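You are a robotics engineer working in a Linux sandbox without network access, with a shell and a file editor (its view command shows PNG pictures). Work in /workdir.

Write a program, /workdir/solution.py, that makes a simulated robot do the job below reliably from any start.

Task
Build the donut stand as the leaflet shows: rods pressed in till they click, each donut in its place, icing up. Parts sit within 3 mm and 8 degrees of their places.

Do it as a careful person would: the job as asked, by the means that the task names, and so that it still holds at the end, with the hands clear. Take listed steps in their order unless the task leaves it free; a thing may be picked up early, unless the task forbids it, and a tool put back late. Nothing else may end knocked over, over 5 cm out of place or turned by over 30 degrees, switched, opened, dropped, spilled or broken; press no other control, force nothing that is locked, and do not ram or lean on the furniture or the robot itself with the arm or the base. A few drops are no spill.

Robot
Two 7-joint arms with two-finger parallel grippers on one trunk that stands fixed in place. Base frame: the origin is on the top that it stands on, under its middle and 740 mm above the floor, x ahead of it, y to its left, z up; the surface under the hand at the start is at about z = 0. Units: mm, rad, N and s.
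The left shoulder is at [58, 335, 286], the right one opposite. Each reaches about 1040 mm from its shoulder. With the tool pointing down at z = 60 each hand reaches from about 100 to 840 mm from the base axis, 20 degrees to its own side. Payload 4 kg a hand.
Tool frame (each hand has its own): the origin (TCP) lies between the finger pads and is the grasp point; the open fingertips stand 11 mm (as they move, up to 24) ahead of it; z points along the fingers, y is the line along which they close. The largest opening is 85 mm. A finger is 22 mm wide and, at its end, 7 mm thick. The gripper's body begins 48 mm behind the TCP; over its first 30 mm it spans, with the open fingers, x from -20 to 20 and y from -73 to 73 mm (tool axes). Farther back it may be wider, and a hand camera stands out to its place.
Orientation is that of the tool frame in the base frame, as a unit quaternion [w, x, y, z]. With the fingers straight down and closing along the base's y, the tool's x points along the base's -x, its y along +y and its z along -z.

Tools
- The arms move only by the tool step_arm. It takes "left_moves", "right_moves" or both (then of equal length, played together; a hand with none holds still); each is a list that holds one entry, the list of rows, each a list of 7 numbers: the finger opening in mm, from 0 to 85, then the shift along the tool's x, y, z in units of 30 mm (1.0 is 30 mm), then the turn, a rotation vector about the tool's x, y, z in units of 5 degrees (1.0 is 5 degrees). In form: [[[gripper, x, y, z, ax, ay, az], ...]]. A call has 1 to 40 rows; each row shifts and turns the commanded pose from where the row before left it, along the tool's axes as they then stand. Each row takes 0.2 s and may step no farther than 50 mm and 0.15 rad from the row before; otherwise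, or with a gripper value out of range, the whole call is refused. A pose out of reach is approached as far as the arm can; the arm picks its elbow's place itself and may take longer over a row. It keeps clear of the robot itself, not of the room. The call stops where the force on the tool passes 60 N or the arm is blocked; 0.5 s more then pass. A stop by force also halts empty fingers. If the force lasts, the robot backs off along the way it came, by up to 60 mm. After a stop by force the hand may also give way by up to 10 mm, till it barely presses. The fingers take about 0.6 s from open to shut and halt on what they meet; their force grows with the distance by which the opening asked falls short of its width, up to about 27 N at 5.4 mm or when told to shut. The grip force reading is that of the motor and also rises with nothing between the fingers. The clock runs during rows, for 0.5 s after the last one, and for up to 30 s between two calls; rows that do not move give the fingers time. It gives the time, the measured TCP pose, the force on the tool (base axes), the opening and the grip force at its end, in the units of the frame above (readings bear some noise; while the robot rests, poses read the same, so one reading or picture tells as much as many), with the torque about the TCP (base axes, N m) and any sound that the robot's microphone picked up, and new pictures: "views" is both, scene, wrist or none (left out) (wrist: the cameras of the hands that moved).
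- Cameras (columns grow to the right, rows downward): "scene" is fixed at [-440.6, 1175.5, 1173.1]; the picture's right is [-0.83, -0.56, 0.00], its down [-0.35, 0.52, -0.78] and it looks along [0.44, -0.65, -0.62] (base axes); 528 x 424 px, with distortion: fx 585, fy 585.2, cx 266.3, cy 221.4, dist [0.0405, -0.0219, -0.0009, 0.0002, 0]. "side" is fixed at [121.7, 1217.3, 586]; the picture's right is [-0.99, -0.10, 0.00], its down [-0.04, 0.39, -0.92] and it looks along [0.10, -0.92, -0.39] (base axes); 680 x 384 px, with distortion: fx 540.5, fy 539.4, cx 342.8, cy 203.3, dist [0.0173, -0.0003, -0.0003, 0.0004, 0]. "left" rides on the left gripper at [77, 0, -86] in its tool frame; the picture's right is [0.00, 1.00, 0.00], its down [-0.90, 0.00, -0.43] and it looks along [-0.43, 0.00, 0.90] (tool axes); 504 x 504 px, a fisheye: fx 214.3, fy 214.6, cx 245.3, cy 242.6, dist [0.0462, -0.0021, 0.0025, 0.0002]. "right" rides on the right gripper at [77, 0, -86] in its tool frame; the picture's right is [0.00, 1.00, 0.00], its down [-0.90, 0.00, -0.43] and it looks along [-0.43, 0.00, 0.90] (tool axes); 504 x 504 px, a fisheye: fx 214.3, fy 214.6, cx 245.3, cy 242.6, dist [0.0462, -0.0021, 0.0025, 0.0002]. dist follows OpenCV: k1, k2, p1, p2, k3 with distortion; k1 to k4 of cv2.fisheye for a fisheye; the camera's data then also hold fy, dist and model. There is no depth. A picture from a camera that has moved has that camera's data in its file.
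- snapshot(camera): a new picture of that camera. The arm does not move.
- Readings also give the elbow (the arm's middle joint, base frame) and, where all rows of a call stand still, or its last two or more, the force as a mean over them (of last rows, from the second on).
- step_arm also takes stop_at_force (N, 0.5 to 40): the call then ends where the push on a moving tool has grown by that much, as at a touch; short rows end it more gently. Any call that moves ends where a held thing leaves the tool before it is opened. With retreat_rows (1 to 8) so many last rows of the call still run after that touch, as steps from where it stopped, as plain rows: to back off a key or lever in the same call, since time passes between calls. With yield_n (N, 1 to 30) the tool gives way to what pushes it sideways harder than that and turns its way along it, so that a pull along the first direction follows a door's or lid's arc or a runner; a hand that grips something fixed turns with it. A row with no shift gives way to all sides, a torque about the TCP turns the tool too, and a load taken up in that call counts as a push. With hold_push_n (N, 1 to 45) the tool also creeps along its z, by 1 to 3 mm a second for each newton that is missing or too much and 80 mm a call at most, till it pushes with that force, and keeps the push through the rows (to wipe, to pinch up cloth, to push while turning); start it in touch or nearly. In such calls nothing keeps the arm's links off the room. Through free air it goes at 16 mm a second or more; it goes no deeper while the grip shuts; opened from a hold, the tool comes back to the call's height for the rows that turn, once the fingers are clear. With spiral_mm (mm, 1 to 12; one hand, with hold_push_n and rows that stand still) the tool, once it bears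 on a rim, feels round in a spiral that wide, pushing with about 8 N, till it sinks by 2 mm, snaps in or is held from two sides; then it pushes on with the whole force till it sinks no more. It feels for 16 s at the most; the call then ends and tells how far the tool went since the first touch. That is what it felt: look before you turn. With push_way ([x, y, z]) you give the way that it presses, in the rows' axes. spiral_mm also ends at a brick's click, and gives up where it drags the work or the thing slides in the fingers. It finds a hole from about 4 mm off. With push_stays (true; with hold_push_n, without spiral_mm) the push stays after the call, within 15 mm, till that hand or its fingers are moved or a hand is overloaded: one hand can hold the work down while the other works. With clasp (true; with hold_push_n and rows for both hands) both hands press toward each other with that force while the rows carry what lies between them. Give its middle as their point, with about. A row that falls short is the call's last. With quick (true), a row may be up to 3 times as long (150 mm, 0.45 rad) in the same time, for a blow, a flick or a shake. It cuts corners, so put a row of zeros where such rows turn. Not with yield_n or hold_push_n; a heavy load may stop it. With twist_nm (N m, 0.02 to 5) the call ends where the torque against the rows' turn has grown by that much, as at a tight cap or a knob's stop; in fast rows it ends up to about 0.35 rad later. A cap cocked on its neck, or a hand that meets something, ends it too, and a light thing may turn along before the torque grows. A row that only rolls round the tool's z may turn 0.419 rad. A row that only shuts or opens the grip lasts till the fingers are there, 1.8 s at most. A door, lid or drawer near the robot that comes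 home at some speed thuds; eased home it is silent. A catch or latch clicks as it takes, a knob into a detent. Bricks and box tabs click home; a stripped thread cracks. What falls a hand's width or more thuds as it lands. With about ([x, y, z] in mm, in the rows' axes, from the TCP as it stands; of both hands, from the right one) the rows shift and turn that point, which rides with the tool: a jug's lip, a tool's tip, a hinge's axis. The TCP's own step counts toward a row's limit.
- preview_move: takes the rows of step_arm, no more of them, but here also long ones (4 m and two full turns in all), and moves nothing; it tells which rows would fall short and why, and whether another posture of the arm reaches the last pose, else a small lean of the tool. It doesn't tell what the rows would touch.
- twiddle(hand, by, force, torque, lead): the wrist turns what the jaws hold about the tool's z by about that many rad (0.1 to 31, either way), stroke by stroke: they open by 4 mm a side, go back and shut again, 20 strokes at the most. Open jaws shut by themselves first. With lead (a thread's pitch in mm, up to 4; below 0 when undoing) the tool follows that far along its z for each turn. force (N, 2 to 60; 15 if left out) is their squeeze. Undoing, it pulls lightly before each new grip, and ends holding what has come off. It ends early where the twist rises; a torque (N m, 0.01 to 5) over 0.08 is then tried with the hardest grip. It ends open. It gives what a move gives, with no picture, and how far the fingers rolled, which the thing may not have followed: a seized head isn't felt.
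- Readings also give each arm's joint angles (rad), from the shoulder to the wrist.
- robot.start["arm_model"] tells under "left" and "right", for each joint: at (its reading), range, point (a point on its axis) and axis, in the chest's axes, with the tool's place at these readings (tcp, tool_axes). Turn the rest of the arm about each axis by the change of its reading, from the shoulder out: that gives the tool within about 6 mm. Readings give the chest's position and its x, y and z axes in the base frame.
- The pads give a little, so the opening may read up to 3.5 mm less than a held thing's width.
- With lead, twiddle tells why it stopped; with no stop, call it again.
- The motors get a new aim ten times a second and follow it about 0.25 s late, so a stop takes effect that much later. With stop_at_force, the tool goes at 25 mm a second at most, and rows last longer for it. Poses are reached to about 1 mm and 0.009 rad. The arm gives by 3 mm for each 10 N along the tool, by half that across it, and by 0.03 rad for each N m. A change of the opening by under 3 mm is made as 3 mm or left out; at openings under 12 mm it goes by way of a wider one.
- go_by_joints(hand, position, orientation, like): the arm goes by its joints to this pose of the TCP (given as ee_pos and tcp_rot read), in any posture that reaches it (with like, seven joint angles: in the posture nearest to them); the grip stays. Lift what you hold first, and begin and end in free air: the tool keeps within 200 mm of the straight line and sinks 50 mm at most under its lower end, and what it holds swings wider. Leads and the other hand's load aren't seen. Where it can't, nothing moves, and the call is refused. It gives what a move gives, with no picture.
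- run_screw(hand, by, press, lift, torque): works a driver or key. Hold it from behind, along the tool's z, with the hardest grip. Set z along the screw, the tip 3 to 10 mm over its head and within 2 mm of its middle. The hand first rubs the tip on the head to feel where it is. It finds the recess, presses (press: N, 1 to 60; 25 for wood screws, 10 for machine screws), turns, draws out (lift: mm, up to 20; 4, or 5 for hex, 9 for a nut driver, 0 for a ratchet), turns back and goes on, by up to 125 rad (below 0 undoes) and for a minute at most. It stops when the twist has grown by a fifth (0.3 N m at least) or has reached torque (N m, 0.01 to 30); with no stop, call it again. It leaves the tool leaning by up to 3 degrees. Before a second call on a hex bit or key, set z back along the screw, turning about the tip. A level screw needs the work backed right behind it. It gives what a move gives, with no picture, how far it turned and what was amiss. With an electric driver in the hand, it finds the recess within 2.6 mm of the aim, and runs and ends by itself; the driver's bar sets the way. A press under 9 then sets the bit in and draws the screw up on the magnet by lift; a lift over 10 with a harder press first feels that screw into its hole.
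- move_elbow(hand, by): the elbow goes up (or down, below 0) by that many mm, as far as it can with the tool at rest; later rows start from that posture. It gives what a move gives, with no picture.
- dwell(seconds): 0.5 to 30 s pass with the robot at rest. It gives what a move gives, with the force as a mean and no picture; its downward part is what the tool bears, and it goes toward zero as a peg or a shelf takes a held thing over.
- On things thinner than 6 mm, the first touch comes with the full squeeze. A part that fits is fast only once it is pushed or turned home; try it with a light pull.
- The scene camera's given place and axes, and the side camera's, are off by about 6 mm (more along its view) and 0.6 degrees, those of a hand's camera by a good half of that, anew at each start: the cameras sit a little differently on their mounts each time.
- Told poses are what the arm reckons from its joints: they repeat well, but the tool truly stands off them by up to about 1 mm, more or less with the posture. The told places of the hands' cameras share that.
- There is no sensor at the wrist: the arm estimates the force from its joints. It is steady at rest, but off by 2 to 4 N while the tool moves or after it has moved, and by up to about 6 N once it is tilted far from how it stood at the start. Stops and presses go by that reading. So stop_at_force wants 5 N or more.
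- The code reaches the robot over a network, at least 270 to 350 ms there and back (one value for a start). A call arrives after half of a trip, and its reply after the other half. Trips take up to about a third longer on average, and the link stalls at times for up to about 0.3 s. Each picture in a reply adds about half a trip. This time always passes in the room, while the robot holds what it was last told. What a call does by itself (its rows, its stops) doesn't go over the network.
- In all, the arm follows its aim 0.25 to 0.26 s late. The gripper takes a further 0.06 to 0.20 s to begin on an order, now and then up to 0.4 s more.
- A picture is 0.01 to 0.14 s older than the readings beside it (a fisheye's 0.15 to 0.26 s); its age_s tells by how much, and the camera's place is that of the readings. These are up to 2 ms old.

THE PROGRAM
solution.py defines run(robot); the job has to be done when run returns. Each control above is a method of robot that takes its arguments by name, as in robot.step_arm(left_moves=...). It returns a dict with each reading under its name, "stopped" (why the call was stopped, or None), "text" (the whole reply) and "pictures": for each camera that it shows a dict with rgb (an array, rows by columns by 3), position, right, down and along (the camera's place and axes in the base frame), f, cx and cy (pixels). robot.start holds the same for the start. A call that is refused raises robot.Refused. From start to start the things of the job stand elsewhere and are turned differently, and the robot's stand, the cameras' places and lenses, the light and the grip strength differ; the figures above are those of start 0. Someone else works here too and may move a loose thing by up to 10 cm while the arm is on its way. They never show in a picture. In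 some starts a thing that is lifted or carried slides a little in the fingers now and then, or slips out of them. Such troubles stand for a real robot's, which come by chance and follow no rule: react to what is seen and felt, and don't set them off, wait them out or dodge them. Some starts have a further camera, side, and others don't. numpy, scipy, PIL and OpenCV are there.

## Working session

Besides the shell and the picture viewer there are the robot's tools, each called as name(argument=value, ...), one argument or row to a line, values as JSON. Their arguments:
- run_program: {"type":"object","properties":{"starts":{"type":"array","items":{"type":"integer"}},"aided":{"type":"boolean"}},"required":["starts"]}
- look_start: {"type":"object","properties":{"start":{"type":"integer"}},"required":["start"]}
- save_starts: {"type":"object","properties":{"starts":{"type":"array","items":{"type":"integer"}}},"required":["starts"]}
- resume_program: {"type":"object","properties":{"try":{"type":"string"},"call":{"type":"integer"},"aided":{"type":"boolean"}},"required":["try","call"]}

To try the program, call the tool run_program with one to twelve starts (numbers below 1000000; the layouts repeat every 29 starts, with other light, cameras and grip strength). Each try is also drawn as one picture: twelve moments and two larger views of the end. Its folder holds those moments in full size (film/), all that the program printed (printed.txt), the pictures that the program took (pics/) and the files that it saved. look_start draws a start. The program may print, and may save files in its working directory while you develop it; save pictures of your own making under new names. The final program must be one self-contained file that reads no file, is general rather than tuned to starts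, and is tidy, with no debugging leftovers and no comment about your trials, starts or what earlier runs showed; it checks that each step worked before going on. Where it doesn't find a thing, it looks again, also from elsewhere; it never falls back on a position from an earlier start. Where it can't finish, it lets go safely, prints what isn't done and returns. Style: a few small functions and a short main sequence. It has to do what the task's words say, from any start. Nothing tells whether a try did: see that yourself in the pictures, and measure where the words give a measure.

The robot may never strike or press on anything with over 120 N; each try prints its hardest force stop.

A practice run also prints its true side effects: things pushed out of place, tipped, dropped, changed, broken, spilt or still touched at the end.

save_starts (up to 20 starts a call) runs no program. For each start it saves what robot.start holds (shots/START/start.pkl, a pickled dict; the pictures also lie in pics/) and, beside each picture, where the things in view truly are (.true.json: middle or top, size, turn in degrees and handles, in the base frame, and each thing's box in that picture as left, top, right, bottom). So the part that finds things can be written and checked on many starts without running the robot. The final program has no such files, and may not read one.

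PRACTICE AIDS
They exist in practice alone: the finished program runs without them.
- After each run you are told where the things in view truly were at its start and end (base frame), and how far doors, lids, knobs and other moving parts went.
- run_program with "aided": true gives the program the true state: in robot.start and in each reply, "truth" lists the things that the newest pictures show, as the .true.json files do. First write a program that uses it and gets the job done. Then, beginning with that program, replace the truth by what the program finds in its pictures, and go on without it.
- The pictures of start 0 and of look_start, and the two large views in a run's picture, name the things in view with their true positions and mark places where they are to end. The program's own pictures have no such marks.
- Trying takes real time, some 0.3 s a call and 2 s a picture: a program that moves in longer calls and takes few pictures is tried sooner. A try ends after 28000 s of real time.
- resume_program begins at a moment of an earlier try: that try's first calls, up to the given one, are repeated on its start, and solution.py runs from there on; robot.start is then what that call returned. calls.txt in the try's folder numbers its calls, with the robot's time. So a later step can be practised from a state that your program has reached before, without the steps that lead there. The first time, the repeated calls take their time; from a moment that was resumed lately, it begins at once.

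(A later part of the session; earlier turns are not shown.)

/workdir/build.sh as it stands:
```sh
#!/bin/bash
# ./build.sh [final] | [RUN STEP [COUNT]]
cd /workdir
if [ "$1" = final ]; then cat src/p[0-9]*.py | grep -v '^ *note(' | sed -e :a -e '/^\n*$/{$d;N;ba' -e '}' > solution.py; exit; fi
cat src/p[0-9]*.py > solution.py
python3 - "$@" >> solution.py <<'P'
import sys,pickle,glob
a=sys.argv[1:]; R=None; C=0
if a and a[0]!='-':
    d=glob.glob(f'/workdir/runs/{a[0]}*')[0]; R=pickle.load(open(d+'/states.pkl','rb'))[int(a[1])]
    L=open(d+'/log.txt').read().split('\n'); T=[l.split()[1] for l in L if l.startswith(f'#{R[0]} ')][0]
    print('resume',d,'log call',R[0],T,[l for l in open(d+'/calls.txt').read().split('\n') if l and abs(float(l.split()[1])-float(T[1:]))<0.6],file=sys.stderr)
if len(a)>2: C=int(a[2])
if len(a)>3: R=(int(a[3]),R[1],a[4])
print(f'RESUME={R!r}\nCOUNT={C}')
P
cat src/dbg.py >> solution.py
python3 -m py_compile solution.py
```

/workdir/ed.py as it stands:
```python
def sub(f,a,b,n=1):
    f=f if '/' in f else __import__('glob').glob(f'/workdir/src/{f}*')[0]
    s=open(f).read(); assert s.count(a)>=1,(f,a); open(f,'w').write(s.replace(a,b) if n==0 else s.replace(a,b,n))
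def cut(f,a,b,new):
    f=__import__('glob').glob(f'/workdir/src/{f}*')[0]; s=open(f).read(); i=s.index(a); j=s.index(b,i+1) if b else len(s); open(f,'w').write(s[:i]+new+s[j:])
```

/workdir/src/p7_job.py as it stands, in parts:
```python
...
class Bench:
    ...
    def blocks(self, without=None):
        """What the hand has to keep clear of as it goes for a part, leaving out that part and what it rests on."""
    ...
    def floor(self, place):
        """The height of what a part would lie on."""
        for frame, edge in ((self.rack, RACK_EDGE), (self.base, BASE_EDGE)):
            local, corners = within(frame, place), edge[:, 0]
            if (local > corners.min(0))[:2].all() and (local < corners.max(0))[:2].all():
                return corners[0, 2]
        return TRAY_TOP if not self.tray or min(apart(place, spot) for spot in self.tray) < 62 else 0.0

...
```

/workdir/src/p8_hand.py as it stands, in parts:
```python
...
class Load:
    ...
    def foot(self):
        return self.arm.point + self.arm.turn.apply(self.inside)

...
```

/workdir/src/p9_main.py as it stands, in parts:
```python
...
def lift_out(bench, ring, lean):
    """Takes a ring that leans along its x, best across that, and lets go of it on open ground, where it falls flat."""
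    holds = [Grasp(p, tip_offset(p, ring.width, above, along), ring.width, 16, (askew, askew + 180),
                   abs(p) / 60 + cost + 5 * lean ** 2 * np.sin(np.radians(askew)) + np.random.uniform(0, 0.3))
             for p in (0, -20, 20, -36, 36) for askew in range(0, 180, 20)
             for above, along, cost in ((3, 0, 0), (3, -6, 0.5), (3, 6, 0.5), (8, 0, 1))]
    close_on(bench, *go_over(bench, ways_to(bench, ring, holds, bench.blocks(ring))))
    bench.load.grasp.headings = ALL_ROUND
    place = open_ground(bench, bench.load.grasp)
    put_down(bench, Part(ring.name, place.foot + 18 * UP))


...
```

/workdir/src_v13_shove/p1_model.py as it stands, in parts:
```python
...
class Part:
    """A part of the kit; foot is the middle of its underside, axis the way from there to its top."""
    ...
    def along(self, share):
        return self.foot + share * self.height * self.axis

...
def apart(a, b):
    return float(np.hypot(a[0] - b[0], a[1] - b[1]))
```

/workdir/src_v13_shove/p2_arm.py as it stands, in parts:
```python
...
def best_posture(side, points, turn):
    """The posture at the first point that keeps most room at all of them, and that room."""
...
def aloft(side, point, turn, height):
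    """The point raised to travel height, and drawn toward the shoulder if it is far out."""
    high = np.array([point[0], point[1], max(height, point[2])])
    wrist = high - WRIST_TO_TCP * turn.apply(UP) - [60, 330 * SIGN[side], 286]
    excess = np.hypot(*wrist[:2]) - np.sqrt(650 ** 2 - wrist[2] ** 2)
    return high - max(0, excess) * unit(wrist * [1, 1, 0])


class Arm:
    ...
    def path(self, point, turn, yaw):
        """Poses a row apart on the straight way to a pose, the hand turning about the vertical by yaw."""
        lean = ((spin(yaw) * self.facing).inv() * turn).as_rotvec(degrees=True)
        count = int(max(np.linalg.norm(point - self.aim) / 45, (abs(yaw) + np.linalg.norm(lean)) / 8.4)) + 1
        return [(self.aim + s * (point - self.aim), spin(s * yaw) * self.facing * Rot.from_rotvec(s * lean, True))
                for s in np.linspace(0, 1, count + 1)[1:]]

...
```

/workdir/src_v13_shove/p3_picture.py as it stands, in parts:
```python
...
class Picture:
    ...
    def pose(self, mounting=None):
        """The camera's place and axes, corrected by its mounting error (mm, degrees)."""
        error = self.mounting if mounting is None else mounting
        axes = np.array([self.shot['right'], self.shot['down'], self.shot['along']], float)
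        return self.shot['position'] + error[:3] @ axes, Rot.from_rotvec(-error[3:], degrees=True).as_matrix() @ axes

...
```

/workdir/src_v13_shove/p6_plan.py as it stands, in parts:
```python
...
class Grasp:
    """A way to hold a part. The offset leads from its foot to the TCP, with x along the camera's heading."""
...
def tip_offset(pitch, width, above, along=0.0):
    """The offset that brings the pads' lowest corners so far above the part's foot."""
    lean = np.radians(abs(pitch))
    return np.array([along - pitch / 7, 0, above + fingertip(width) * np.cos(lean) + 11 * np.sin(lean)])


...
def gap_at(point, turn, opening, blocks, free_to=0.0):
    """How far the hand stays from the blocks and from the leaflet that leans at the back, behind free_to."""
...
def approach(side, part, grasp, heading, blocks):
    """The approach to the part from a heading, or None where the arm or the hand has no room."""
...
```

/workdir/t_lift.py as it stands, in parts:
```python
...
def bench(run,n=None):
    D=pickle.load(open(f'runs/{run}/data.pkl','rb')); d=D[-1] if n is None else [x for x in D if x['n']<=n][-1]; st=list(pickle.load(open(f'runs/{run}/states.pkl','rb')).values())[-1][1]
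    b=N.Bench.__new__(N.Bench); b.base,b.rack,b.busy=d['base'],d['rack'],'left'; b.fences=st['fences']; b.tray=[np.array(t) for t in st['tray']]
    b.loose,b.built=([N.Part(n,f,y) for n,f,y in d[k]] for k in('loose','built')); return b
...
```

```bash
cd /workdir && cat > /tmp/t2.py <<'EOF'
import sys; sys.path.insert(0,'/workdir')
from t_lift import *
for run,n,name,m,bear in (('059_start150',568,'strawberry',(220,-321,41),90),('058_start148',200,'disc',(262,-362,30),0)):
    b=bench(run,n); m=np.array(m,float); ring=N.Part(name,np.array([*m[:2],max(b.floor(m),m[2]-12)]),bear)
    b.loose=[p for p in b.loose if not p.is_ring or N.apart(p.foot,m)>20]+[ring]; bl=b.blocks(ring)
    print(b.base,[(p.name,p.foot.round().tolist()) for p in b.built])
    for p in (0,-10,10,-20,20,-28,28,-36,36,-45,45):
        row=[]
        for h in range(0,360,20):
            g=N.Grasp(p,N.tip_offset(p,ring.width,3),ring.width,16); low,turn=g.pose(ring,h)
            gap=N.gap_at(low,turn,g.opening,bl)
            if gap>1.5:
                out=[]
                for side in N.SIGN:
                    tops = [(N.apart(block, low), block[6]) for block in bl if block[6] < 300] + [(0, ring.along(1)[2])]
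                    clear = low + N.UP * max(60, max(top for distance, top in tops if distance < 130) + 15 - ring.foot[2])
                    top = N.aloft(side, clear, turn, max(160, *(top for _, top in tops)) + 60 + g.offset[2])
                    room = N.best_posture(side, [top, clear, low], turn)[1]
                    out.append((side,round(room,2),N.approach(side,ring,g,h,bl) is not None))
                print(p,h,round(gap,1),out)
EOF
python3 /tmp/t2.py; cat src/p2*.py
```

```text
[ 235.64768619 -374.20358824   88.27774025] [('medium rod', [217.0, -469.0, 8.0]), ('long rod', [220.0, -374.0, 8.0]), ('short rod', [223.0, -279.0, 8.0]), ('disc', [217.0, -469.0, 24.0]), ('disc', [220.0, -374.0, 24.0]), ('disc', [223.0, -279.0, 24.0])]
0 20 4.5 [('left', np.float64(0.37), False), ('right', np.float64(-0.87), False)]
0 340 3.8 [('left', np.float64(0.37), False), ('right', np.float64(-0.87), False)]
10 160 5.3 [('left', np.float64(0.37), False), ('right', np.float64(-0.56), False)]
10 180 6.7 [('left', np.float64(0.18), False), ('right', np.float64(-0.75), False)]
10 200 3.3 [('left', np.float64(0.03), False), ('right', np.float64(-0.96), False)]
[ 277.82985205 -353.78582599  272.79094012] [('medium rod', [289.0, -258.0, 8.0]), ('long rod', [294.0, -353.0, 8.0]), ('short rod', [298.0, -448.0, 8.0])]
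-10 160 5.6 [('left', np.float64(0.08), False), ('right', np.float64(-1.02), False)]
-10 240 3.2 [('left', np.float64(-1.05), False), ('right', np.float64(-0.55), False)]
-20 140 6.4 [('left', 0.45, False), ('right', np.float64(-1.39), False)]
-20 240 5.2 [('left', np.float64(-1.63), False), ('right', np.float64(-0.57), False)]
-20 260 2.4 [('left', np.float64(-1.95), False), ('right', np.float64(-0.13), False)]
20 20 6.6 [('left', np.float64(-0.6), False), ('right', np.float64(-1.43), False)]
20 40 4.0 [('left', np.float64(-1.16), False), ('right', np.float64(-1.02), False)]
20 80 2.4 [('left', np.float64(-1.95), False), ('right', np.float64(-0.13), False)]
-28 140 3.7 [('left', 0.41, False), ('right', np.float64(-1.66), False)]
-28 240 5.1 [('left', np.float64(-2.07), False), ('right', np.float64(-0.48), False)]
-28 260 2.4 [('left', np.float64(-2.49), False), ('right', np.float64(-0.02), True)]
28 40 18.4 [('left', np.float64(-1.45), False), ('right', np.float64(-1.09), False)]
28 60 6.7 [('left', np.float64(-2.07), False), ('right', np.float64(-0.48), False)]
28 80 2.4 [('left', np.float64(-2.49), False), ('right', np.float64(0.08), True)]
28 320 3.7 [('left', 0.41, False), ('right', np.float64(-1.66), False)]
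-36 220 7.5 [('left', np.float64(-1.71), False), ('right', np.float64(-1.04), False)]
-36 240 4.5 [('left', np.float64(-2.47), False), ('right', np.float64(-0.3), False)]
-36 260 2.4 [('left', np.float64(-2.99), False), ('right', np.float64(0.09), True)]
36 40 19.2 [('left', np.float64(-1.71), False), ('right', np.float64(-1.04), False)]
36 60 4.5 [('left', np.float64(-2.47), False), ('right', np.float64(-0.3), False)]
36 80 2.4 [('left', np.float64(-2.99), False), ('right', np.float64(0.35), True)]
-45 220 19.2 [('left', np.float64(-2.0), False), ('right', np.float64(-0.84), False)]
-45 240 4.5 [('left', np.float64(-2.89), False), ('right', np.float64(-0.04), False)]
-45 260 2.6 [('left', np.float64(-3.49), False), ('right', np.float64(0.23), True)]
45 40 19.2 [('left', np.float64(-2.0), False), ('right', np.float64(-0.84), False)]
45 60 4.5 [('left', np.float64(-2.89), False), ('right', np.float64(-0.03), True)]
45 80 2.6 [('left', np.float64(-3.49), False), ('right', 0.45, True)]
# ---------------------------------------------------------------- arms

SIGN, OTHER = {'left': 1, 'right': -1}, {'left': 'right', 'right': 'left'}
UPPER_ARM, FOREARM, WRIST_TO_TCP = 421.0, 314.0, 309.5
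TOUCH, CREEP = 6.0, 1.2  # the force that counts as a touch, and the stride in which one is felt for


def attitude(yaw, pitch=0.0):
    """Fingers down, the camera facing along yaw; a pitch below 0 brings the camera on top."""
    return Rot.from_euler('ZY', [yaw, -pitch], degrees=True) * Rot.from_quat([0, 1, 0, 0])


def heading_of(turn):
    return bearing_of(turn.apply([0, 1, 0])) - 90


def posture(side, point, turn, swivel=0.0):
    """Joint angles for a tool pose, the elbow swivelled from on top, and their room to their ends."""
    def zyz(m):
        return np.arctan2(m[1, 2], m[0, 2]), np.arccos(np.clip(m[2, 2], -1, 1)), np.arctan2(m[2, 1], -m[2, 0])

    s = SIGN[side]
    wrist = point - WRIST_TO_TCP * turn.apply(UP) - [60, 330 * s, 286]
    span, bearing = np.linalg.norm(wrist), np.arctan2(wrist[1], wrist[0])
    elbow = np.arccos(np.clip((span ** 2 - UPPER_ARM ** 2 - FOREARM ** 2) / (2 * UPPER_ARM * FOREARM), -1, 1))
    lift = np.arccos(wrist[2] / span) - np.arcsin(min(1, FOREARM * np.sin(elbow) / span))
    upper = Rot.from_rotvec(swivel * wrist / span) * Rot.from_euler('ZY', [bearing, lift])
    a, b, c = zyz(upper.as_matrix()) if swivel else (bearing, lift, 0.0)
    if abs(c) > np.pi / 2:
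        a, b, c = a - np.pi * np.sign(a), -b, c - np.pi * np.sign(c)
    roll, flex, twist = zyz(((upper * Rot.from_euler('y', elbow)).inv() * turn * spin(180)).as_matrix())
    room = min((span - 247) / 80, (728 - span) / 60, 2.0 - flex, flex - 0.3, 2.5 - abs(roll),
               2.85 - abs(twist), 2.0 - abs(bearing), (np.hypot(*wrist[:2]) - 150) / 100)
    return [-s * a, b, s * c, elbow, s * roll, flex, s * twist], room


def fingertip(opening):
    """How far the fingertips stand ahead of the TCP."""
    return np.interp(opening, [0, 25, 55, 72, 85], [24, 23.5, 20, 15.5, 11])


def box(x0, x1, y0, y1, z0, z1):
    """Points on a box's surface."""
    ticks = [np.linspace(a, b, int((b - a) / 7) + 2) for a, b in ((x0, x1), (y0, y1), (z0, z1))]
    grid = np.stack(np.meshgrid(*ticks), -1).reshape(-1, 3)
    return grid[((grid == grid.min(0)) | (grid == grid.max(0))).any(1)]


def gripper(opening):
    """The gripper's pieces, as points in the tool frame."""
    half, tip = opening / 2, fingertip(opening)
    knee, root = np.array([0, half + 30, tip - 40]), np.array([0, 66, -68])
    outer = np.vstack([box(-14, 14, -14, 0, -3, 0) + p for p in np.linspace(knee, root, 8)])
    inner = np.vstack([box(-19, 19, 0, 10, -3, 0) + p for p in np.linspace([0, half + 3, tip - 38], [0, 12, -70], 8)])
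    finger = [box(-11, 11, half, half + 9, tip - 37, tip), outer, inner]
    return finger + [p * [1, -1, 1] for p in finger] + [box(-20, 20, -36, 36, -78, -48),
                                                        box(-32, 32, -42, 42, -100, -78)]


@functools.cache
def hull(opening):
    """Points all over the hand, its camera and the wrist, in the tool frame."""
    wrist = [circle(38 if z > -150 else 48, 30) + z * UP for z in range(-100, -330, -10)]
    return np.vstack([*gripper(opening), *wrist, box(-56, -30, -22, 22, -120, -80), box(66, 97, -14, 14, -112, -80),
                      box(38, 70, -10, 10, -122, -102), box(35, 85, -45, 45, -165, -135)])


def clearance(points, blocks):
    """The least distance of the points from the blocks."""
    blocks = np.array(blocks, float)
    blocks = blocks[np.hypot(*(blocks[:, :2] - points[0, :2]).T) - blocks[:, 3:6].sum(1) < 330]
    x, y, yaw, length, width, radius, top = blocks.T[..., None]
    dx, dy, c, s = points[:, 0] - x, points[:, 1] - y, np.cos(np.radians(yaw)), np.sin(np.radians(yaw))
    beside = np.hypot(np.maximum(abs(dx * c + dy * s) - length, 0), np.maximum(abs(dy * c - dx * s) - width, 0))
    return np.maximum(beside - radius, points[:, 2] - top).min(initial=100)


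def best_posture(side, points, turn):
    """The posture at the first point that keeps most room at all of them, and that room."""
    best = None, -np.inf
    for swivel in (0.0, 0.45, -0.45):
        found = [posture(side, point, turn, swivel) for point in points]
        room = min(0.45, *(r for _, r in found)) - 0.1 * abs(swivel)
        if room > best[1]:
            best = found[0][0], room
        if room > 0.35:
            break
    return best


def aloft(side, point, turn, height):
    """The point raised to travel height, and drawn toward the shoulder if it is far out."""
    high = np.array([point[0], point[1], max(height, point[2])])
    wrist = high - WRIST_TO_TCP * turn.apply(UP) - [60, 330 * SIGN[side], 286]
    excess = np.hypot(*wrist[:2]) - np.sqrt(650 ** 2 - wrist[2] ** 2)
    return high - max(0, excess) * unit(wrist * [1, 1, 0])


class Arm:
    """One arm: its last readings, the pose that it was last told, and its camera's mounting error."""

    def __init__(self, robot, side):
        self.robot, self.side, self.clicks, self.load = robot, side, 0, None
        self.read(robot.start)
        self.aim, self.facing, self.opening = self.point, self.turn, 85.0
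        self.mounting = np.zeros(6)

    def read(self, reply):
        w, x, y, z = reply[f'{self.side}_tcp_rot']
        self.point, self.turn = np.array(reply[f'{self.side}_ee_pos'], float), Rot.from_quat([x, y, z, w])
        self.width, self.squeeze = reply[f'{self.side}_gripper_width'], reply[f'{self.side}_finger_force']
        self.force = np.array(reply[f'{self.side}_wrist_force'], float)
        self.clicks += any(line.startswith('heard') and 'snap' in line for line in reply['text'].splitlines())

    def rest(self):
        """Waits a moment; gives the grip force."""
        self.read(self.robot.dwell(seconds=0.8))
        return self.squeeze

    def holds(self):
        """Whether the fingers bear on something; a doubtful reading is taken again at rest."""
        return (self.squeeze > 0.4 or any(self.rest() > 0.4 for _ in range(3))) and self.width > 3

    def settle(self, reply, point, turn):
        """Notes where a call toward a pose has left the hand, and that its load is still there; gives any stop."""
        self.read(reply)
        way, stop = point - self.aim, reply['stopped'] or 'out of reach' * ('out of reach' in reply['text'])
        if "row's line" in stop:
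            point = self.aim + way * np.clip((self.point - self.aim) @ way / (way @ way), 0, 1)
        elif stop:
            point, turn = self.point, self.turn
        self.aim, self.facing = point, turn
        if self.load and not self.load.is_there():
            self.load = None
            raise Slipped('it slipped out of the fingers')
        return stop

    def moves(self, rows):
        return {f'{self.side}_moves': [[[float(v) for v in (self.opening, *row)] for row in rows]]}

    def step(self, rows, point, turn, **feel):
        try:
            return self.settle(self.robot.step_arm(**self.moves(rows), **feel), point, turn)
        except self.robot.Refused as refusal:
            raise Trouble(f'a move was refused ({refusal})') from refusal

    def move(self, point, stride=40, **feel):
        """Goes straight to the point; tells whether it got there, rather than to a touch that was asked for."""
        for _ in range(4):
            way = self.facing.inv().apply(point - self.aim)
            count = int(np.clip(np.ceil(np.linalg.norm(way) / stride), 1, 40))
            stop = self.step([[*way / count / 30, 0, 0, 0]] * count, point, self.facing, **feel)
            if 'left the tool' not in stop:
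                break
        if stop and "row's line" not in stop:
            raise Trouble(f'the {self.side} hand did not get to {point.round()} ({stop})')
        return not stop

    def face(self, turn):
        """Turns the tool a little, on the spot."""
        way = (self.facing.inv() * turn).as_rotvec(degrees=True)
        count = int(np.linalg.norm(way) / 8) + 1
        self.step([[0, 0, 0, *way / count / 5]] * count, self.aim, turn)

    def sink(self, by):
        """Goes straight down, creeping at the end; tells whether it got there, rather than to a touch."""
        end = self.aim - by * UP
        return ((by < 20 or self.move(end + 8 * UP, 10, stop_at_force=TOUCH))
                and self.move(end, CREEP, stop_at_force=TOUCH))

    def grip(self, *openings):
        """Moves the fingers through the openings in turn."""
        self.opening, self.load = openings[-1], None
        rows = [[float(opening)] + [0.0] * 6 for opening in (*openings, self.opening, self.opening)]
        self.settle(self.robot.step_arm(**{f'{self.side}_moves': [rows]}), self.aim, self.facing)

    def swing(self, point, turn, onward=(), choosy=True):
        """Goes through free air by the joints, into a posture that also suits the onward points."""
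        x, y, z, w = turn.as_quat().tolist()
        wish = {'like': [float(q) for q in best_posture(self.side, [point, *onward], turn)[0]]} if choosy else {}
        try:
            reply = self.robot.go_by_joints(hand=self.side, position=point.tolist(), orientation=[w, x, y, z], **wish)
        except self.robot.Refused:
            return False
        return not self.settle(reply, point, turn)

    def rows_through(self, poses):
        """The rows that lead through the poses, or none if the arm would fall short of one."""
        rows = [[*r.inv().apply(q - p) / 30, *(r.inv() * t).as_rotvec(True) / 5]
                for (p, r), (q, t) in itertools.pairwise([(self.aim, self.facing), *poses])]
        fine = len(rows) <= 40 and 'every row is in reach' in self.robot.preview_move(**self.moves(rows))['text']
        return rows if fine else []

    def reaches(self, points):
        way = [point for start, end in itertools.pairwise([self.aim, *points])
               for point in np.linspace(start, end, int(np.linalg.norm(end - start) / 30) + 2)[1:]]
        return not way or bool(self.rows_through([(point, self.facing) for point in way]))

    def path(self, point, turn, yaw):
        """Poses a row apart on the straight way to a pose, the hand turning about the vertical by yaw."""
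        lean = ((spin(yaw) * self.facing).inv() * turn).as_rotvec(degrees=True)
        count = int(max(np.linalg.norm(point - self.aim) / 45, (abs(yaw) + np.linalg.norm(lean)) / 8.4)) + 1
        return [(self.aim + s * (point - self.aim), spin(s * yaw) * self.facing * Rot.from_rotvec(s * lean, True))
                for s in np.linspace(0, 1, count + 1)[1:]]

    def glide(self, point, turn, onward=()):
        """Goes straight through free air, turning the way round that winds the wrist least if the arm can."""
        short = (heading_of(turn) - heading_of(self.facing) + 180) % 360 - 180
        paths = [self.path(point, turn, yaw) for yaw in (short, short - np.copysign(360, short))]
        for poses in sorted(paths, key=lambda poses: max(abs(posture(self.side, *pose)[0][6]) for pose in poses)):
            if rows := self.rows_through(poses + [(p, turn) for p in onward]):
                return not self.step(rows[:len(poses)], point, turn)
        return False

    def jump(self, point, turn, onward=()):
        """Gets to a pose from which the onward points are in reach, if need be by a detour; tells whether it did."""
        front = np.array([420.0, 280.0 * SIGN[self.side], 380.0]), attitude(180)
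        ways = self.swing, self.glide, self.swing, self.glide, functools.partial(self.swing, choosy=False)
        for attempt, go in enumerate(ways):
            if attempt > 1 and not self.swing(*front):
                self.glide(*front)
            if go(point, turn, onward) and self.reaches(onward):
                return True
        return False

    def rise(self):
        """Goes up to where the hand is above everything."""
        if self.aim[2] < 220:
            self.move(np.array([*self.aim[:2], 220]))
        self.move(aloft(self.side, self.aim, self.facing, 290))

    def park(self):
        spot = np.array([150.0, 820.0 * SIGN[self.side], 350.0])
        if np.linalg.norm(self.point - spot) > 20:
            self.jump(spot, attitude(-110 * SIGN[self.side]))

    def look(self):
        return Picture(self.robot.snapshot(camera=self.side)['pictures'][self.side], self)
```

```bash
cd /workdir && python3 - <<'EOF'
from ed import *
sub('p9',"for p in (0, -20, 20, -36, 36) for askew in range(0, 180, 20)","for p in range(-45, 46, 9) for askew in range(0, 180, 20)")
EOF
./build.sh final && python3 t_lift.py; cat force.sh; cat exp_force.py
```

```text
059_start145 vanilla [254.  -9.  49.]
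   choices 68 [(np.float64(1.4), 'left', 0, 160, [0.0, 0.0, 23.0]), (np.float64(1.6), 'left', 9, 340, [-1.0, 0.0, 25.0]), (np.float64(1.7), 'left', 0, 0, [-6.0, 0.0, 23.0])]
    4.7 s
059_start145 vanilla [254. -13.  43.]
   choices 62 [(np.float64(1.4), 'left', 0, 160, [0.0, 0.0, 23.0]), (np.float64(1.5), 'left', 0, 0, [0.0, 0.0, 23.0]), (np.float64(1.5), 'left', 0, 180, [0.0, 0.0, 23.0])]
    4.6 s
059_start146 dough [162. 649.  14.]
   choices 654 [(np.float64(0.6), 'left', -9, 100, [1.0, 0.0, 25.0]), (np.float64(0.6), 'left', 9, 260, [-1.0, 0.0, 25.0]), (np.float64(0.6), 'left', -9, 40, [1.0, 0.0, 25.0])]
    1.3 s
059_start148 disc [ 257. -589.   36.]
   choices 104 [(np.float64(4.8), 'right', 36, 160, [-11.0, 0.0, 25.0]), (np.float64(4.9), 'right', -45, 340, [6.0, 0.0, 25.0]), (np.float64(5.0), 'right', 36, 160, [-5.0, 0.0, 25.0])]
    2.1 s
059_start148 disc [ 256. -581.   37.]
   choices 100 [(np.float64(2.8), 'right', 9, 120, [-1.0, 0.0, 29.0]), (np.float64(2.8), 'right', 0, 260, [0.0, 0.0, 28.0]), (np.float64(2.8), 'right', 0, 80, [0.0, 0.0, 28.0])]
    2.1 s
059_start150 strawberry [ 220. -321.   41.]
   choices 1 [(np.float64(3.6), 'left', 9, 140, [5.0, 0.0, 25.0])]
    2.3 s
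058_start145 dough [451.  87.  23.]
   choices 351 [(np.float64(0.9), 'left', 0, 180, [0.0, 0.0, 23.0]), (np.float64(1.2), 'left', -9, 0, [1.0, 0.0, 25.0]), (np.float64(1.2), 'left', 0, 180, [-6.0, 0.0, 23.0])]
    3.0 s
058_start145 vanilla [188.  57.  23.]
   choices 164 [(np.float64(1.1), 'left', 0, 180, [0.0, 0.0, 23.0]), (np.float64(1.2), 'left', -9, 180, [1.0, 0.0, 25.0]), (np.float64(1.2), 'left', -9, 0, [1.0, 0.0, 25.0])]
    3.7 s
058_start145 dough [271. 203.  31.]
   choices 449 [(np.float64(1.0), 'left', 9, 0, [-1.0, 0.0, 25.0]), (np.float64(1.3), 'left', -18, 180, [3.0, 0.0, 26.0]), (np.float64(1.3), 'right', 0, 180, [0.0, 0.0, 23.0])]
    3.0 s
058_start146 strawberry [220. -88.  21.]
   choices 0 []
    3.7 s
058_start148 disc [ 261. -362.   30.]
   choices 3 [(np.float64(4.9), 'right', 45, 60, [-12.0, 0.0, 25.0]), (np.float64(5.1), 'right', -45, 240, [12.0, 0.0, 25.0]), (np.float64(6.0), 'right', 45, 60, [-6.0, 0.0, 30.0])]
    2.2 s
#!/bin/bash
cd /workdir; ./build.sh - 0 ${2:-0} && cat exp_force.py >> solution.py && echo "FORCE=$1" >> solution.py && python3 -m py_compile solution.py

_build=build_in; _DROPS=collections.Counter(); _SINCE={}
def _wanted(b,name):
    if 'finial' in FORCE and name==('rose','horseshoe','trophy')[int(abs(b.tray[0][0]+b.tray[0][1])*10)%3]: return FORCE['finial']
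    if 'rod' in FORCE and name==('short rod','medium rod','long rod')[int(abs(b.tray[0][0]+b.tray[0][1])*10)%3]: return FORCE['rod']
    return FORCE.get(name,0) if name not in ('finial','rod') else 0
def build_in(b,place):
    part=b.load.part; arm=b.load.arm; goal=b.goal(part.name,place)
    if _DROPS[part.name]<_wanted(b,part.name):
        _DROPS[part.name]+=1; _SINCE[part.name]=b.setbacks[part.name]; rng=np.random.default_rng(int(abs(b.base[0]*1000))+sum(_DROPS.values()))
        mode=rng.uniform()
        if mode<0.15 and goal.kind!='rod':
            _S['hover']=1; return _build(b,place)
        s=rng.uniform(0.0,0.9); spot=np.array([*(arm.aim[:2]*(1-s)+s*goal.foot[:2]+rng.uniform(-40,40,2)*s),arm.aim[2]+5])
        if mode<0.55 and goal.kind=='donut': s=0.3; spot=arm.aim+[*rng.uniform(-45,45,2),5]
        arm.glide(spot,spin(rng.uniform(-70,70)*s)*arm.facing*Rot.from_euler('xy',rng.normal(0,5,2),degrees=True))
        arm.grip(min(85,arm.width+8)); note('FORCED',arm.point)
        raise Slipped('forced drop')
    return _build(b,place)
_ms=measure_stray
def measure_stray(b,name,spot):
    r=_ms(b,name,spot)
    if KIT[name][0]=='finial': note('TRUE',str([(t['centre'],t['yaw'],t['tilt']) for t in _S['truth'] or [] if name in t['name']]))
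    return r
def _play(b):
    part=b.built[-1]
    blocks=[k for k in b.blocks(part) if apart(k,part.foot)>5 or k[6]>part.foot[2]+1]
    arm,_,g,way=go_over(b,ways_to(b,part,grasps(part),blocks))
    arm.move(way.low+2*UP,10,stop_at_force=7); mid=arm.aim
    for s in (1,-1,1,-1):
        arm.move(mid+s*13*arm.facing.apply([0,1,0]),CREEP,stop_at_force=5); d=(arm.point-mid)@arm.facing.apply([0,1,0]); f=np.linalg.norm(arm.force)
        arm.move(mid); arm.look()
        note('PLAY',d,f,part.foot,str([t['centre'][:2] for t in _S['truth'] if 'chocolate' in t['name'] and apart(t['centre'],part.foot)<10]))
    way.leave(arm)
_ds=do_step
class _GiveUp(Exception): pass
def do_step(b,name,place):
    if _S.get('over'): return
    try: _ds(b,name,place)
    except (Trouble,_GiveUp) as t: print('GAVE UP',name); note('GAVE UP',name); _S['over']=1
    if FORCE.get('play') and (name,place)==('chocolate','right'):
        try: _play(b)
        except Trouble as t: note('PLAY failed',t); b.arms[b.busy].rise()
_mg=make_good
def make_good(b,name,place):
    if b.setbacks[name]>_SINCE.get(name,0)+4: raise _GiveUp()
    return _mg(b,name,place)

_carry=carry
def carry(b,goal,grasp):
    way=_carry(b,goal,grasp)
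    if _S.pop('hover',0):
        arm=b.load.arm; arm.grip(min(85,arm.width+8)); note('FORCED hover',arm.point); raise Slipped('forced drop')
    return way
_la=look_again
def _tilted(): return str([(t['name'][:3],*map(int,t['centre']),t['tilt']) for t in _S['truth'] or [] if ('donut' in t['name'] or 'disc' in t['name']) and 3<t['tilt']])
def look_again(b,name):
    r=_la(b,name)
    if KIT[name][0] in ('disc','donut'): note('LOOSE',b.is_complete(),str([(p.name[:3],*map(int,p.foot.round())) for p in b.rings(False)]),'TRUE',_tilted())
    return r
_pa=pose_at
def pose_at(b,name,spot,others):
    r=_pa(b,name,spot,others)
    if not KIT[name][3]: note('TRUE near',str([(t['name'][:3],*map(int,t['centre']),t['tilt']) for t in _S['truth'] or [] if apart(t['centre'],r[1])<45]))
    return r
```

```bash
cd /workdir && ./force.sh "{'vanilla':3,'chocolate':3,'strawberry':3,'disc':3}" 9 && tail -3 solution.py
```

```text
    if not KIT[name][3]: note('TRUE near',str([(t['name'][:3],*map(int,t['centre']),t['tilt']) for t in _S['truth'] or [] if apart(t['centre'],r[1])<45]))
    return r
FORCE={'vanilla':3,'chocolate':3,'strawberry':3,'disc':3}
```

run_program(
  starts=[145,146,147,148,149],
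  aided=true,
)

```text
start 145: the program ran to its end; ended at 2288 s after 1045 calls; force stops 0; side effects: none; picture: runs/060_start145/film.png
truly, at the start (base frame, mm): marble base middle [279.0, 38.0, 12.0], turned -113.0 degrees; oak disc middle [269.0, -210.0, 26.0], turned -70.0 degrees; strawberry ring donut middle [320.0, 414.0, 18.0], turned -129.0 degrees; vanilla ring donut middle [399.0, 414.0, 18.0], turned -82.0 degrees; chocolate ring donut middle [241.0, 414.0, 18.0], turned -35.0 degrees; horseshoe finial middle [205.0, -238.0, 52.0], turned -70.0 degrees; oak disc middle [294.0, -281.0, 26.0], turned -70.0 degrees; chocolate ring donut middle [241.0, 335.0, 18.0], turned 153.0 degrees; strawberry ring donut middle [320.0, 335.0, 18.0], turned -160.0 degrees; vanilla ring donut middle [399.0, 335.0, 18.0], turned -113.0 degrees; strawberry ring donut middle [320.0, 256.0, 18.0], turned -66.0 degrees; trophy finial middle [228.0, -304.0, 51.0], turned -70.0 degrees; oak disc middle [319.0, -351.0, 26.0], turned -70.0 degrees; vanilla ring donut middle [399.0, 256.0, 18.0], turned 122.0 degrees; chocolate ring donut middle [241.0, 256.0, 18.0], turned 169.0 degrees; rose finial middle [252.0, -370.0, 51.0], turned -70.0 degrees
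truly, at the end (base frame, mm): marble base middle [279.0, 38.0, 12.0], turned -113.0 degrees; oak disc middle [331.0, 119.0, 30.0], turned 0.0 degrees; strawberry ring donut middle [331.0, 117.0, 48.0], turned -62.0 degrees; vanilla ring donut middle [399.0, 414.0, 18.0], turned -82.0 degrees; chocolate ring donut middle [293.0, 31.0, 48.0], turned -59.0 degrees; horseshoe finial middle [205.0, -238.0, 52.0], turned -71.0 degrees; oak disc middle [255.0, -56.0, 30.0], turned -147.0 degrees; chocolate ring donut middle [334.0, 257.0, 18.0], turned 159.0 degrees; strawberry ring donut middle [323.0, 336.0, 18.0], turned -159.0 degrees; vanilla ring donut middle [399.0, 335.0, 18.0], turned -113.0 degrees; strawberry ring donut middle [245.0, 334.0, 18.0], turned 96.0 degrees; trophy finial middle [228.0, -304.0, 51.0], turned -71.0 degrees; oak disc middle [294.0, 32.0, 30.0], turned -66.0 degrees; vanilla ring donut middle [258.0, -57.0, 48.0], turned 143.0 degrees; chocolate ring donut middle [275.0, 287.0, 18.0], turned 175.0 degrees; rose finial middle [252.0, -371.0, 51.0], turned -71.0 degrees
The disc (left): forced drop.
The disc (left): forced drop.
The disc (left): forced drop.
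The strawberry (left): forced drop.
The strawberry (left): forced drop.
The strawberry (left): the fingers met something.
The strawberry (left): forced drop.
The chocolate (middle): forced drop.
The chocolate (middle): forced drop.
The chocolate slipped above its place.
The vanilla slipped above its place.
The donut stand is built.

start 146: the program ran to its end; ended at 528 s after 204 calls; force stops 0; side effects: none; picture: runs/060_start146/film.png
truly, at the start (base frame, mm): marble base middle [266.0, -164.0, 12.0], turned 18.0 degrees; oak disc middle [330.0, -381.0, 26.0], turned -84.0 degrees; strawberry ring donut middle [209.0, 213.0, 18.0], turned -124.0 degrees; vanilla ring donut middle [288.0, 220.0, 18.0], turned -77.0 degrees; chocolate ring donut middle [131.0, 207.0, 18.0], turned -30.0 degrees; horseshoe finial middle [260.0, -393.0, 52.0], turned -84.0 degrees; oak disc middle [338.0, -455.0, 26.0], turned -84.0 degrees; chocolate ring donut middle [137.0, 128.0, 18.0], turned 158.0 degrees; strawberry ring donut middle [216.0, 135.0, 18.0], turned -155.0 degrees; vanilla ring donut middle [295.0, 141.0, 18.0], turned -108.0 degrees; strawberry ring donut middle [223.0, 56.0, 18.0], turned -61.0 degrees; trophy finial middle [268.0, -463.0, 51.0], turned -84.0 degrees; oak disc middle [346.0, -530.0, 26.0], turned -84.0 degrees; vanilla ring donut middle [302.0, 63.0, 18.0], turned 127.0 degrees; chocolate ring donut middle [144.0, 49.0, 18.0], turned 174.0 degrees; rose finial middle [275.0, -533.0, 51.0], turned -84.0 degrees
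truly, at the end (base frame, mm): marble base middle [266.0, -164.0, 12.0], turned 18.0 degrees; oak disc middle [330.0, -381.0, 26.0], turned -84.0 degrees; strawberry ring donut middle [209.0, 213.0, 18.0], turned -124.0 degrees; vanilla ring donut middle [288.0, 220.0, 18.0], turned -77.0 degrees; chocolate ring donut middle [131.0, 207.0, 18.0], turned -30.0 degrees; horseshoe finial middle [260.0, -393.0, 52.0], turned -84.0 degrees; oak disc middle [337.0, -455.0, 26.0], turned -84.0 degrees; chocolate ring donut middle [137.0, 128.0, 18.0], turned 158.0 degrees; strawberry ring donut middle [216.0, 135.0, 18.0], turned -155.0 degrees; vanilla ring donut middle [295.0, 141.0, 18.0], turned -108.0 degrees; strawberry ring donut middle [223.0, 56.0, 18.0], turned -61.0 degrees; trophy finial middle [268.0, -463.0, 51.0], turned -84.0 degrees; oak disc middle [345.0, -530.0, 26.0], turned -84.0 degrees; vanilla ring donut middle [302.0, 63.0, 18.0], turned 127.0 degrees; chocolate ring donut middle [144.0, 49.0, 18.0], turned 174.0 degrees; rose finial middle [275.0, -533.0, 51.0], turned -84.0 degrees
The long rod (middle): it slipped out of the fingers.
The long rod (middle): it is not to be seen, or no hand has room at it.
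The long rod (middle): it is not to be seen, or no hand has room at it.
The long rod (middle): it is not to be seen, or no hand has room at it.
The long rod (middle): it is not to be seen, or no hand has room at it.
GAVE UP long rod
The donut stand is built.

start 147: the program ran to its end; ended at 3413 s after 1605 calls; force stops 0; side effects: none; picture: runs/060_start147/film.png
truly, at the start (base frame, mm): marble base middle [228.0, 44.0, 12.0], turned -29.0 degrees; oak disc middle [265.0, -191.0, 26.0], turned -73.0 degrees; strawberry ring donut middle [293.0, 405.0, 18.0], turned -133.0 degrees; vanilla ring donut middle [372.0, 399.0, 18.0], turned -86.0 degrees; chocolate ring donut middle [215.0, 411.0, 18.0], turned -39.0 degrees; horseshoe finial middle [200.0, -216.0, 52.0], turned -73.0 degrees; oak disc middle [287.0, -262.0, 26.0], turned -73.0 degrees; chocolate ring donut middle [209.0, 332.0, 18.0], turned 149.0 degrees; strawberry ring donut middle [288.0, 326.0, 18.0], turned -164.0 degrees; vanilla ring donut middle [366.0, 321.0, 18.0], turned -117.0 degrees; strawberry ring donut middle [282.0, 248.0, 18.0], turned -70.0 degrees; trophy finial middle [221.0, -283.0, 51.0], turned -73.0 degrees; oak disc middle [310.0, -334.0, 26.0], turned -73.0 degrees; vanilla ring donut middle [361.0, 242.0, 18.0], turned 118.0 degrees; chocolate ring donut middle [203.0, 253.0, 18.0], turned 165.0 degrees; rose finial middle [242.0, -350.0, 51.0], turned -73.0 degrees
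truly, at the end (base frame, mm): marble base middle [228.0, 44.0, 12.0], turned -29.0 degrees; oak disc middle [319.0, 12.0, 30.0], turned -146.0 degrees; strawberry ring donut middle [293.0, 405.0, 18.0], turned -133.0 degrees; vanilla ring donut middle [317.0, 10.0, 48.0], turned 168.0 degrees; chocolate ring donut middle [373.0, 228.0, 18.0], turned 113.0 degrees; horseshoe finial middle [200.0, -216.0, 52.0], turned -73.0 degrees; oak disc middle [153.0, 105.0, 30.0], turned 24.0 degrees; chocolate ring donut middle [243.0, 308.0, 18.0], turned 135.0 degrees; strawberry ring donut middle [293.0, 331.0, 18.0], turned -167.0 degrees; vanilla ring donut middle [287.0, 242.0, 18.0], turned -37.0 degrees; strawberry ring donut middle [152.0, 106.0, 48.0], turned -96.0 degrees; trophy finial middle [221.0, -283.0, 51.0], turned -73.0 degrees; oak disc middle [235.0, 58.0, 30.0], turned -69.0 degrees; vanilla ring donut middle [11.0, 215.0, 13.0], turned 144.0 degrees; chocolate ring donut middle [236.0, 57.0, 48.0], turned 133.0 degrees; rose finial middle [242.0, -350.0, 51.0], turned -73.0 degrees
The disc (left): forced drop.
The disc slipped above its place.
The disc (middle): forced drop.
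The strawberry (left): forced drop.
The strawberry slipped above its place.
The chocolate (middle): forced drop.
The chocolate (middle): forced drop.
The chocolate (middle): forced drop.
The vanilla (right): forced drop.
The vanilla (right): forced drop.
The vanilla (right): the fingers missed it.
The vanilla (right): forced drop.
The donut stand is built.

start 148: the program ran to its end; ended at 3805 s after 1482 calls; force stops 0; side effects: none; picture: runs/060_start148/film.png
truly, at the start (base frame, mm): marble base middle [277.0, -353.0, 12.0], turned -87.0 degrees; oak disc middle [262.0, -557.0, 26.0], turned -90.0 degrees; strawberry ring donut middle [320.0, 14.0, 18.0], turned -129.0 degrees; vanilla ring donut middle [399.0, 14.0, 18.0], turned -82.0 degrees; chocolate ring donut middle [241.0, 14.0, 18.0], turned -35.0 degrees; horseshoe finial middle [192.0, -563.0, 52.0], turned -90.0 degrees; oak disc middle [263.0, -632.0, 26.0], turned -90.0 degrees; chocolate ring donut middle [241.0, -65.0, 18.0], turned 153.0 degrees; strawberry ring donut middle [320.0, -65.0, 18.0], turned -160.0 degrees; vanilla ring donut middle [399.0, -65.0, 18.0], turned -113.0 degrees; strawberry ring donut middle [320.0, -144.0, 18.0], turned -66.0 degrees; trophy finial middle [193.0, -633.0, 51.0], turned -90.0 degrees; oak disc middle [263.0, -707.0, 26.0], turned -90.0 degrees; vanilla ring donut middle [399.0, -144.0, 18.0], turned 122.0 degrees; chocolate ring donut middle [241.0, -144.0, 18.0], turned 169.0 degrees; rose finial middle [193.0, -703.0, 51.0], turned -90.0 degrees
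truly, at the end (base frame, mm): marble base middle [277.0, -353.0, 12.0], turned -87.0 degrees; oak disc middle [262.0, -557.0, 26.0], turned -90.0 degrees; strawberry ring donut middle [320.0, 14.0, 18.0], turned -129.0 degrees; vanilla ring donut middle [399.0, 14.0, 18.0], turned -82.0 degrees; chocolate ring donut middle [241.0, 14.0, 18.0], turned -35.0 degrees; horseshoe finial middle [192.0, -563.0, 52.0], turned -90.0 degrees; oak disc middle [263.0, -632.0, 26.0], turned -90.0 degrees; chocolate ring donut middle [242.0, -64.0, 18.0], turned 153.0 degrees; strawberry ring donut middle [320.0, -65.0, 18.0], turned -160.0 degrees; vanilla ring donut middle [399.0, -65.0, 18.0], turned -113.0 degrees; strawberry ring donut middle [320.0, -144.0, 18.0], turned -66.0 degrees; trophy finial middle [193.0, -633.0, 51.0], turned -90.0 degrees; oak disc middle [244.0, -64.0, 37.0], turned 67.0 degrees; vanilla ring donut middle [399.0, -144.0, 18.0], turned 122.0 degrees; chocolate ring donut middle [241.0, -144.0, 18.0], turned 169.0 degrees; rose finial middle [193.0, -703.0, 51.0], turned -90.0 degrees
The disc (left): forced drop.
The disc (left): it is not where it should be.
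The disc (left): it is not where it should be.
The disc (left): it is not where it should be.
The disc (left): it is not where it should be.
GAVE UP disc
The donut stand is built.

start 149: the program ran to its end; ended at 1552 s after 752 calls; force stops 0; side effects: none; picture: runs/060_start149/film.png
truly, at the start (base frame, mm): marble base middle [233.0, -538.0, 12.0], turned 19.0 degrees; oak disc middle [317.0, -778.0, 26.0], turned -119.0 degrees; strawberry ring donut middle [303.0, -199.0, 18.0], turned -124.0 degrees; vanilla ring donut middle [381.0, -191.0, 18.0], turned -77.0 degrees; chocolate ring donut middle [224.0, -206.0, 18.0], turned -30.0 degrees; horseshoe finial middle [253.0, -749.0, 52.0], turned -119.0 degrees; oak disc middle [281.0, -844.0, 26.0], turned -119.0 degrees; chocolate ring donut middle [231.0, -285.0, 18.0], turned 158.0 degrees; strawberry ring donut middle [310.0, -277.0, 18.0], turned -155.0 degrees; vanilla ring donut middle [388.0, -270.0, 18.0], turned -108.0 degrees; strawberry ring donut middle [317.0, -356.0, 18.0], turned -61.0 degrees; trophy finial middle [220.0, -810.0, 51.0], turned -119.0 degrees; oak disc middle [245.0, -910.0, 26.0], turned -119.0 degrees; vanilla ring donut middle [396.0, -349.0, 18.0], turned 127.0 degrees; chocolate ring donut middle [238.0, -363.0, 18.0], turned 174.0 degrees; rose finial middle [186.0, -872.0, 51.0], turned -119.0 degrees
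truly, at the end (base frame, mm): marble base middle [233.0, -538.0, 12.0], turned 19.0 degrees; oak disc middle [138.0, -554.0, 30.0], turned 20.0 degrees; strawberry ring donut middle [138.0, -556.0, 48.0], turned -140.0 degrees; vanilla ring donut middle [319.0, -494.0, 48.0], turned 6.0 degrees; chocolate ring donut middle [303.0, -206.0, 18.0], turned -116.0 degrees; horseshoe finial middle [253.0, -749.0, 52.0], turned -119.0 degrees; oak disc middle [318.0, -491.0, 30.0], turned -87.0 degrees; chocolate ring donut middle [227.0, -522.0, 48.0], turned 115.0 degrees; strawberry ring donut middle [313.0, -275.0, 18.0], turned -154.0 degrees; vanilla ring donut middle [388.0, -270.0, 18.0], turned -108.0 degrees; strawberry ring donut middle [316.0, -355.0, 18.0], turned -61.0 degrees; trophy finial middle [220.0, -810.0, 51.0], turned -119.0 degrees; oak disc middle [228.0, -523.0, 30.0], turned -147.0 degrees; vanilla ring donut middle [395.0, -348.0, 18.0], turned 127.0 degrees; chocolate ring donut middle [123.0, -379.0, 26.0], turned -93.0 degrees; rose finial middle [186.0, -872.0, 51.0], turned -119.0 degrees
The disc (left): forced drop.
The disc slipped above its place.
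The disc (middle): forced drop.
The strawberry slipped above its place.
The chocolate (middle): forced drop.
The chocolate (middle): forced drop.
The chocolate (middle): forced drop.
The vanilla slipped above its place.
The donut stand is built.
```

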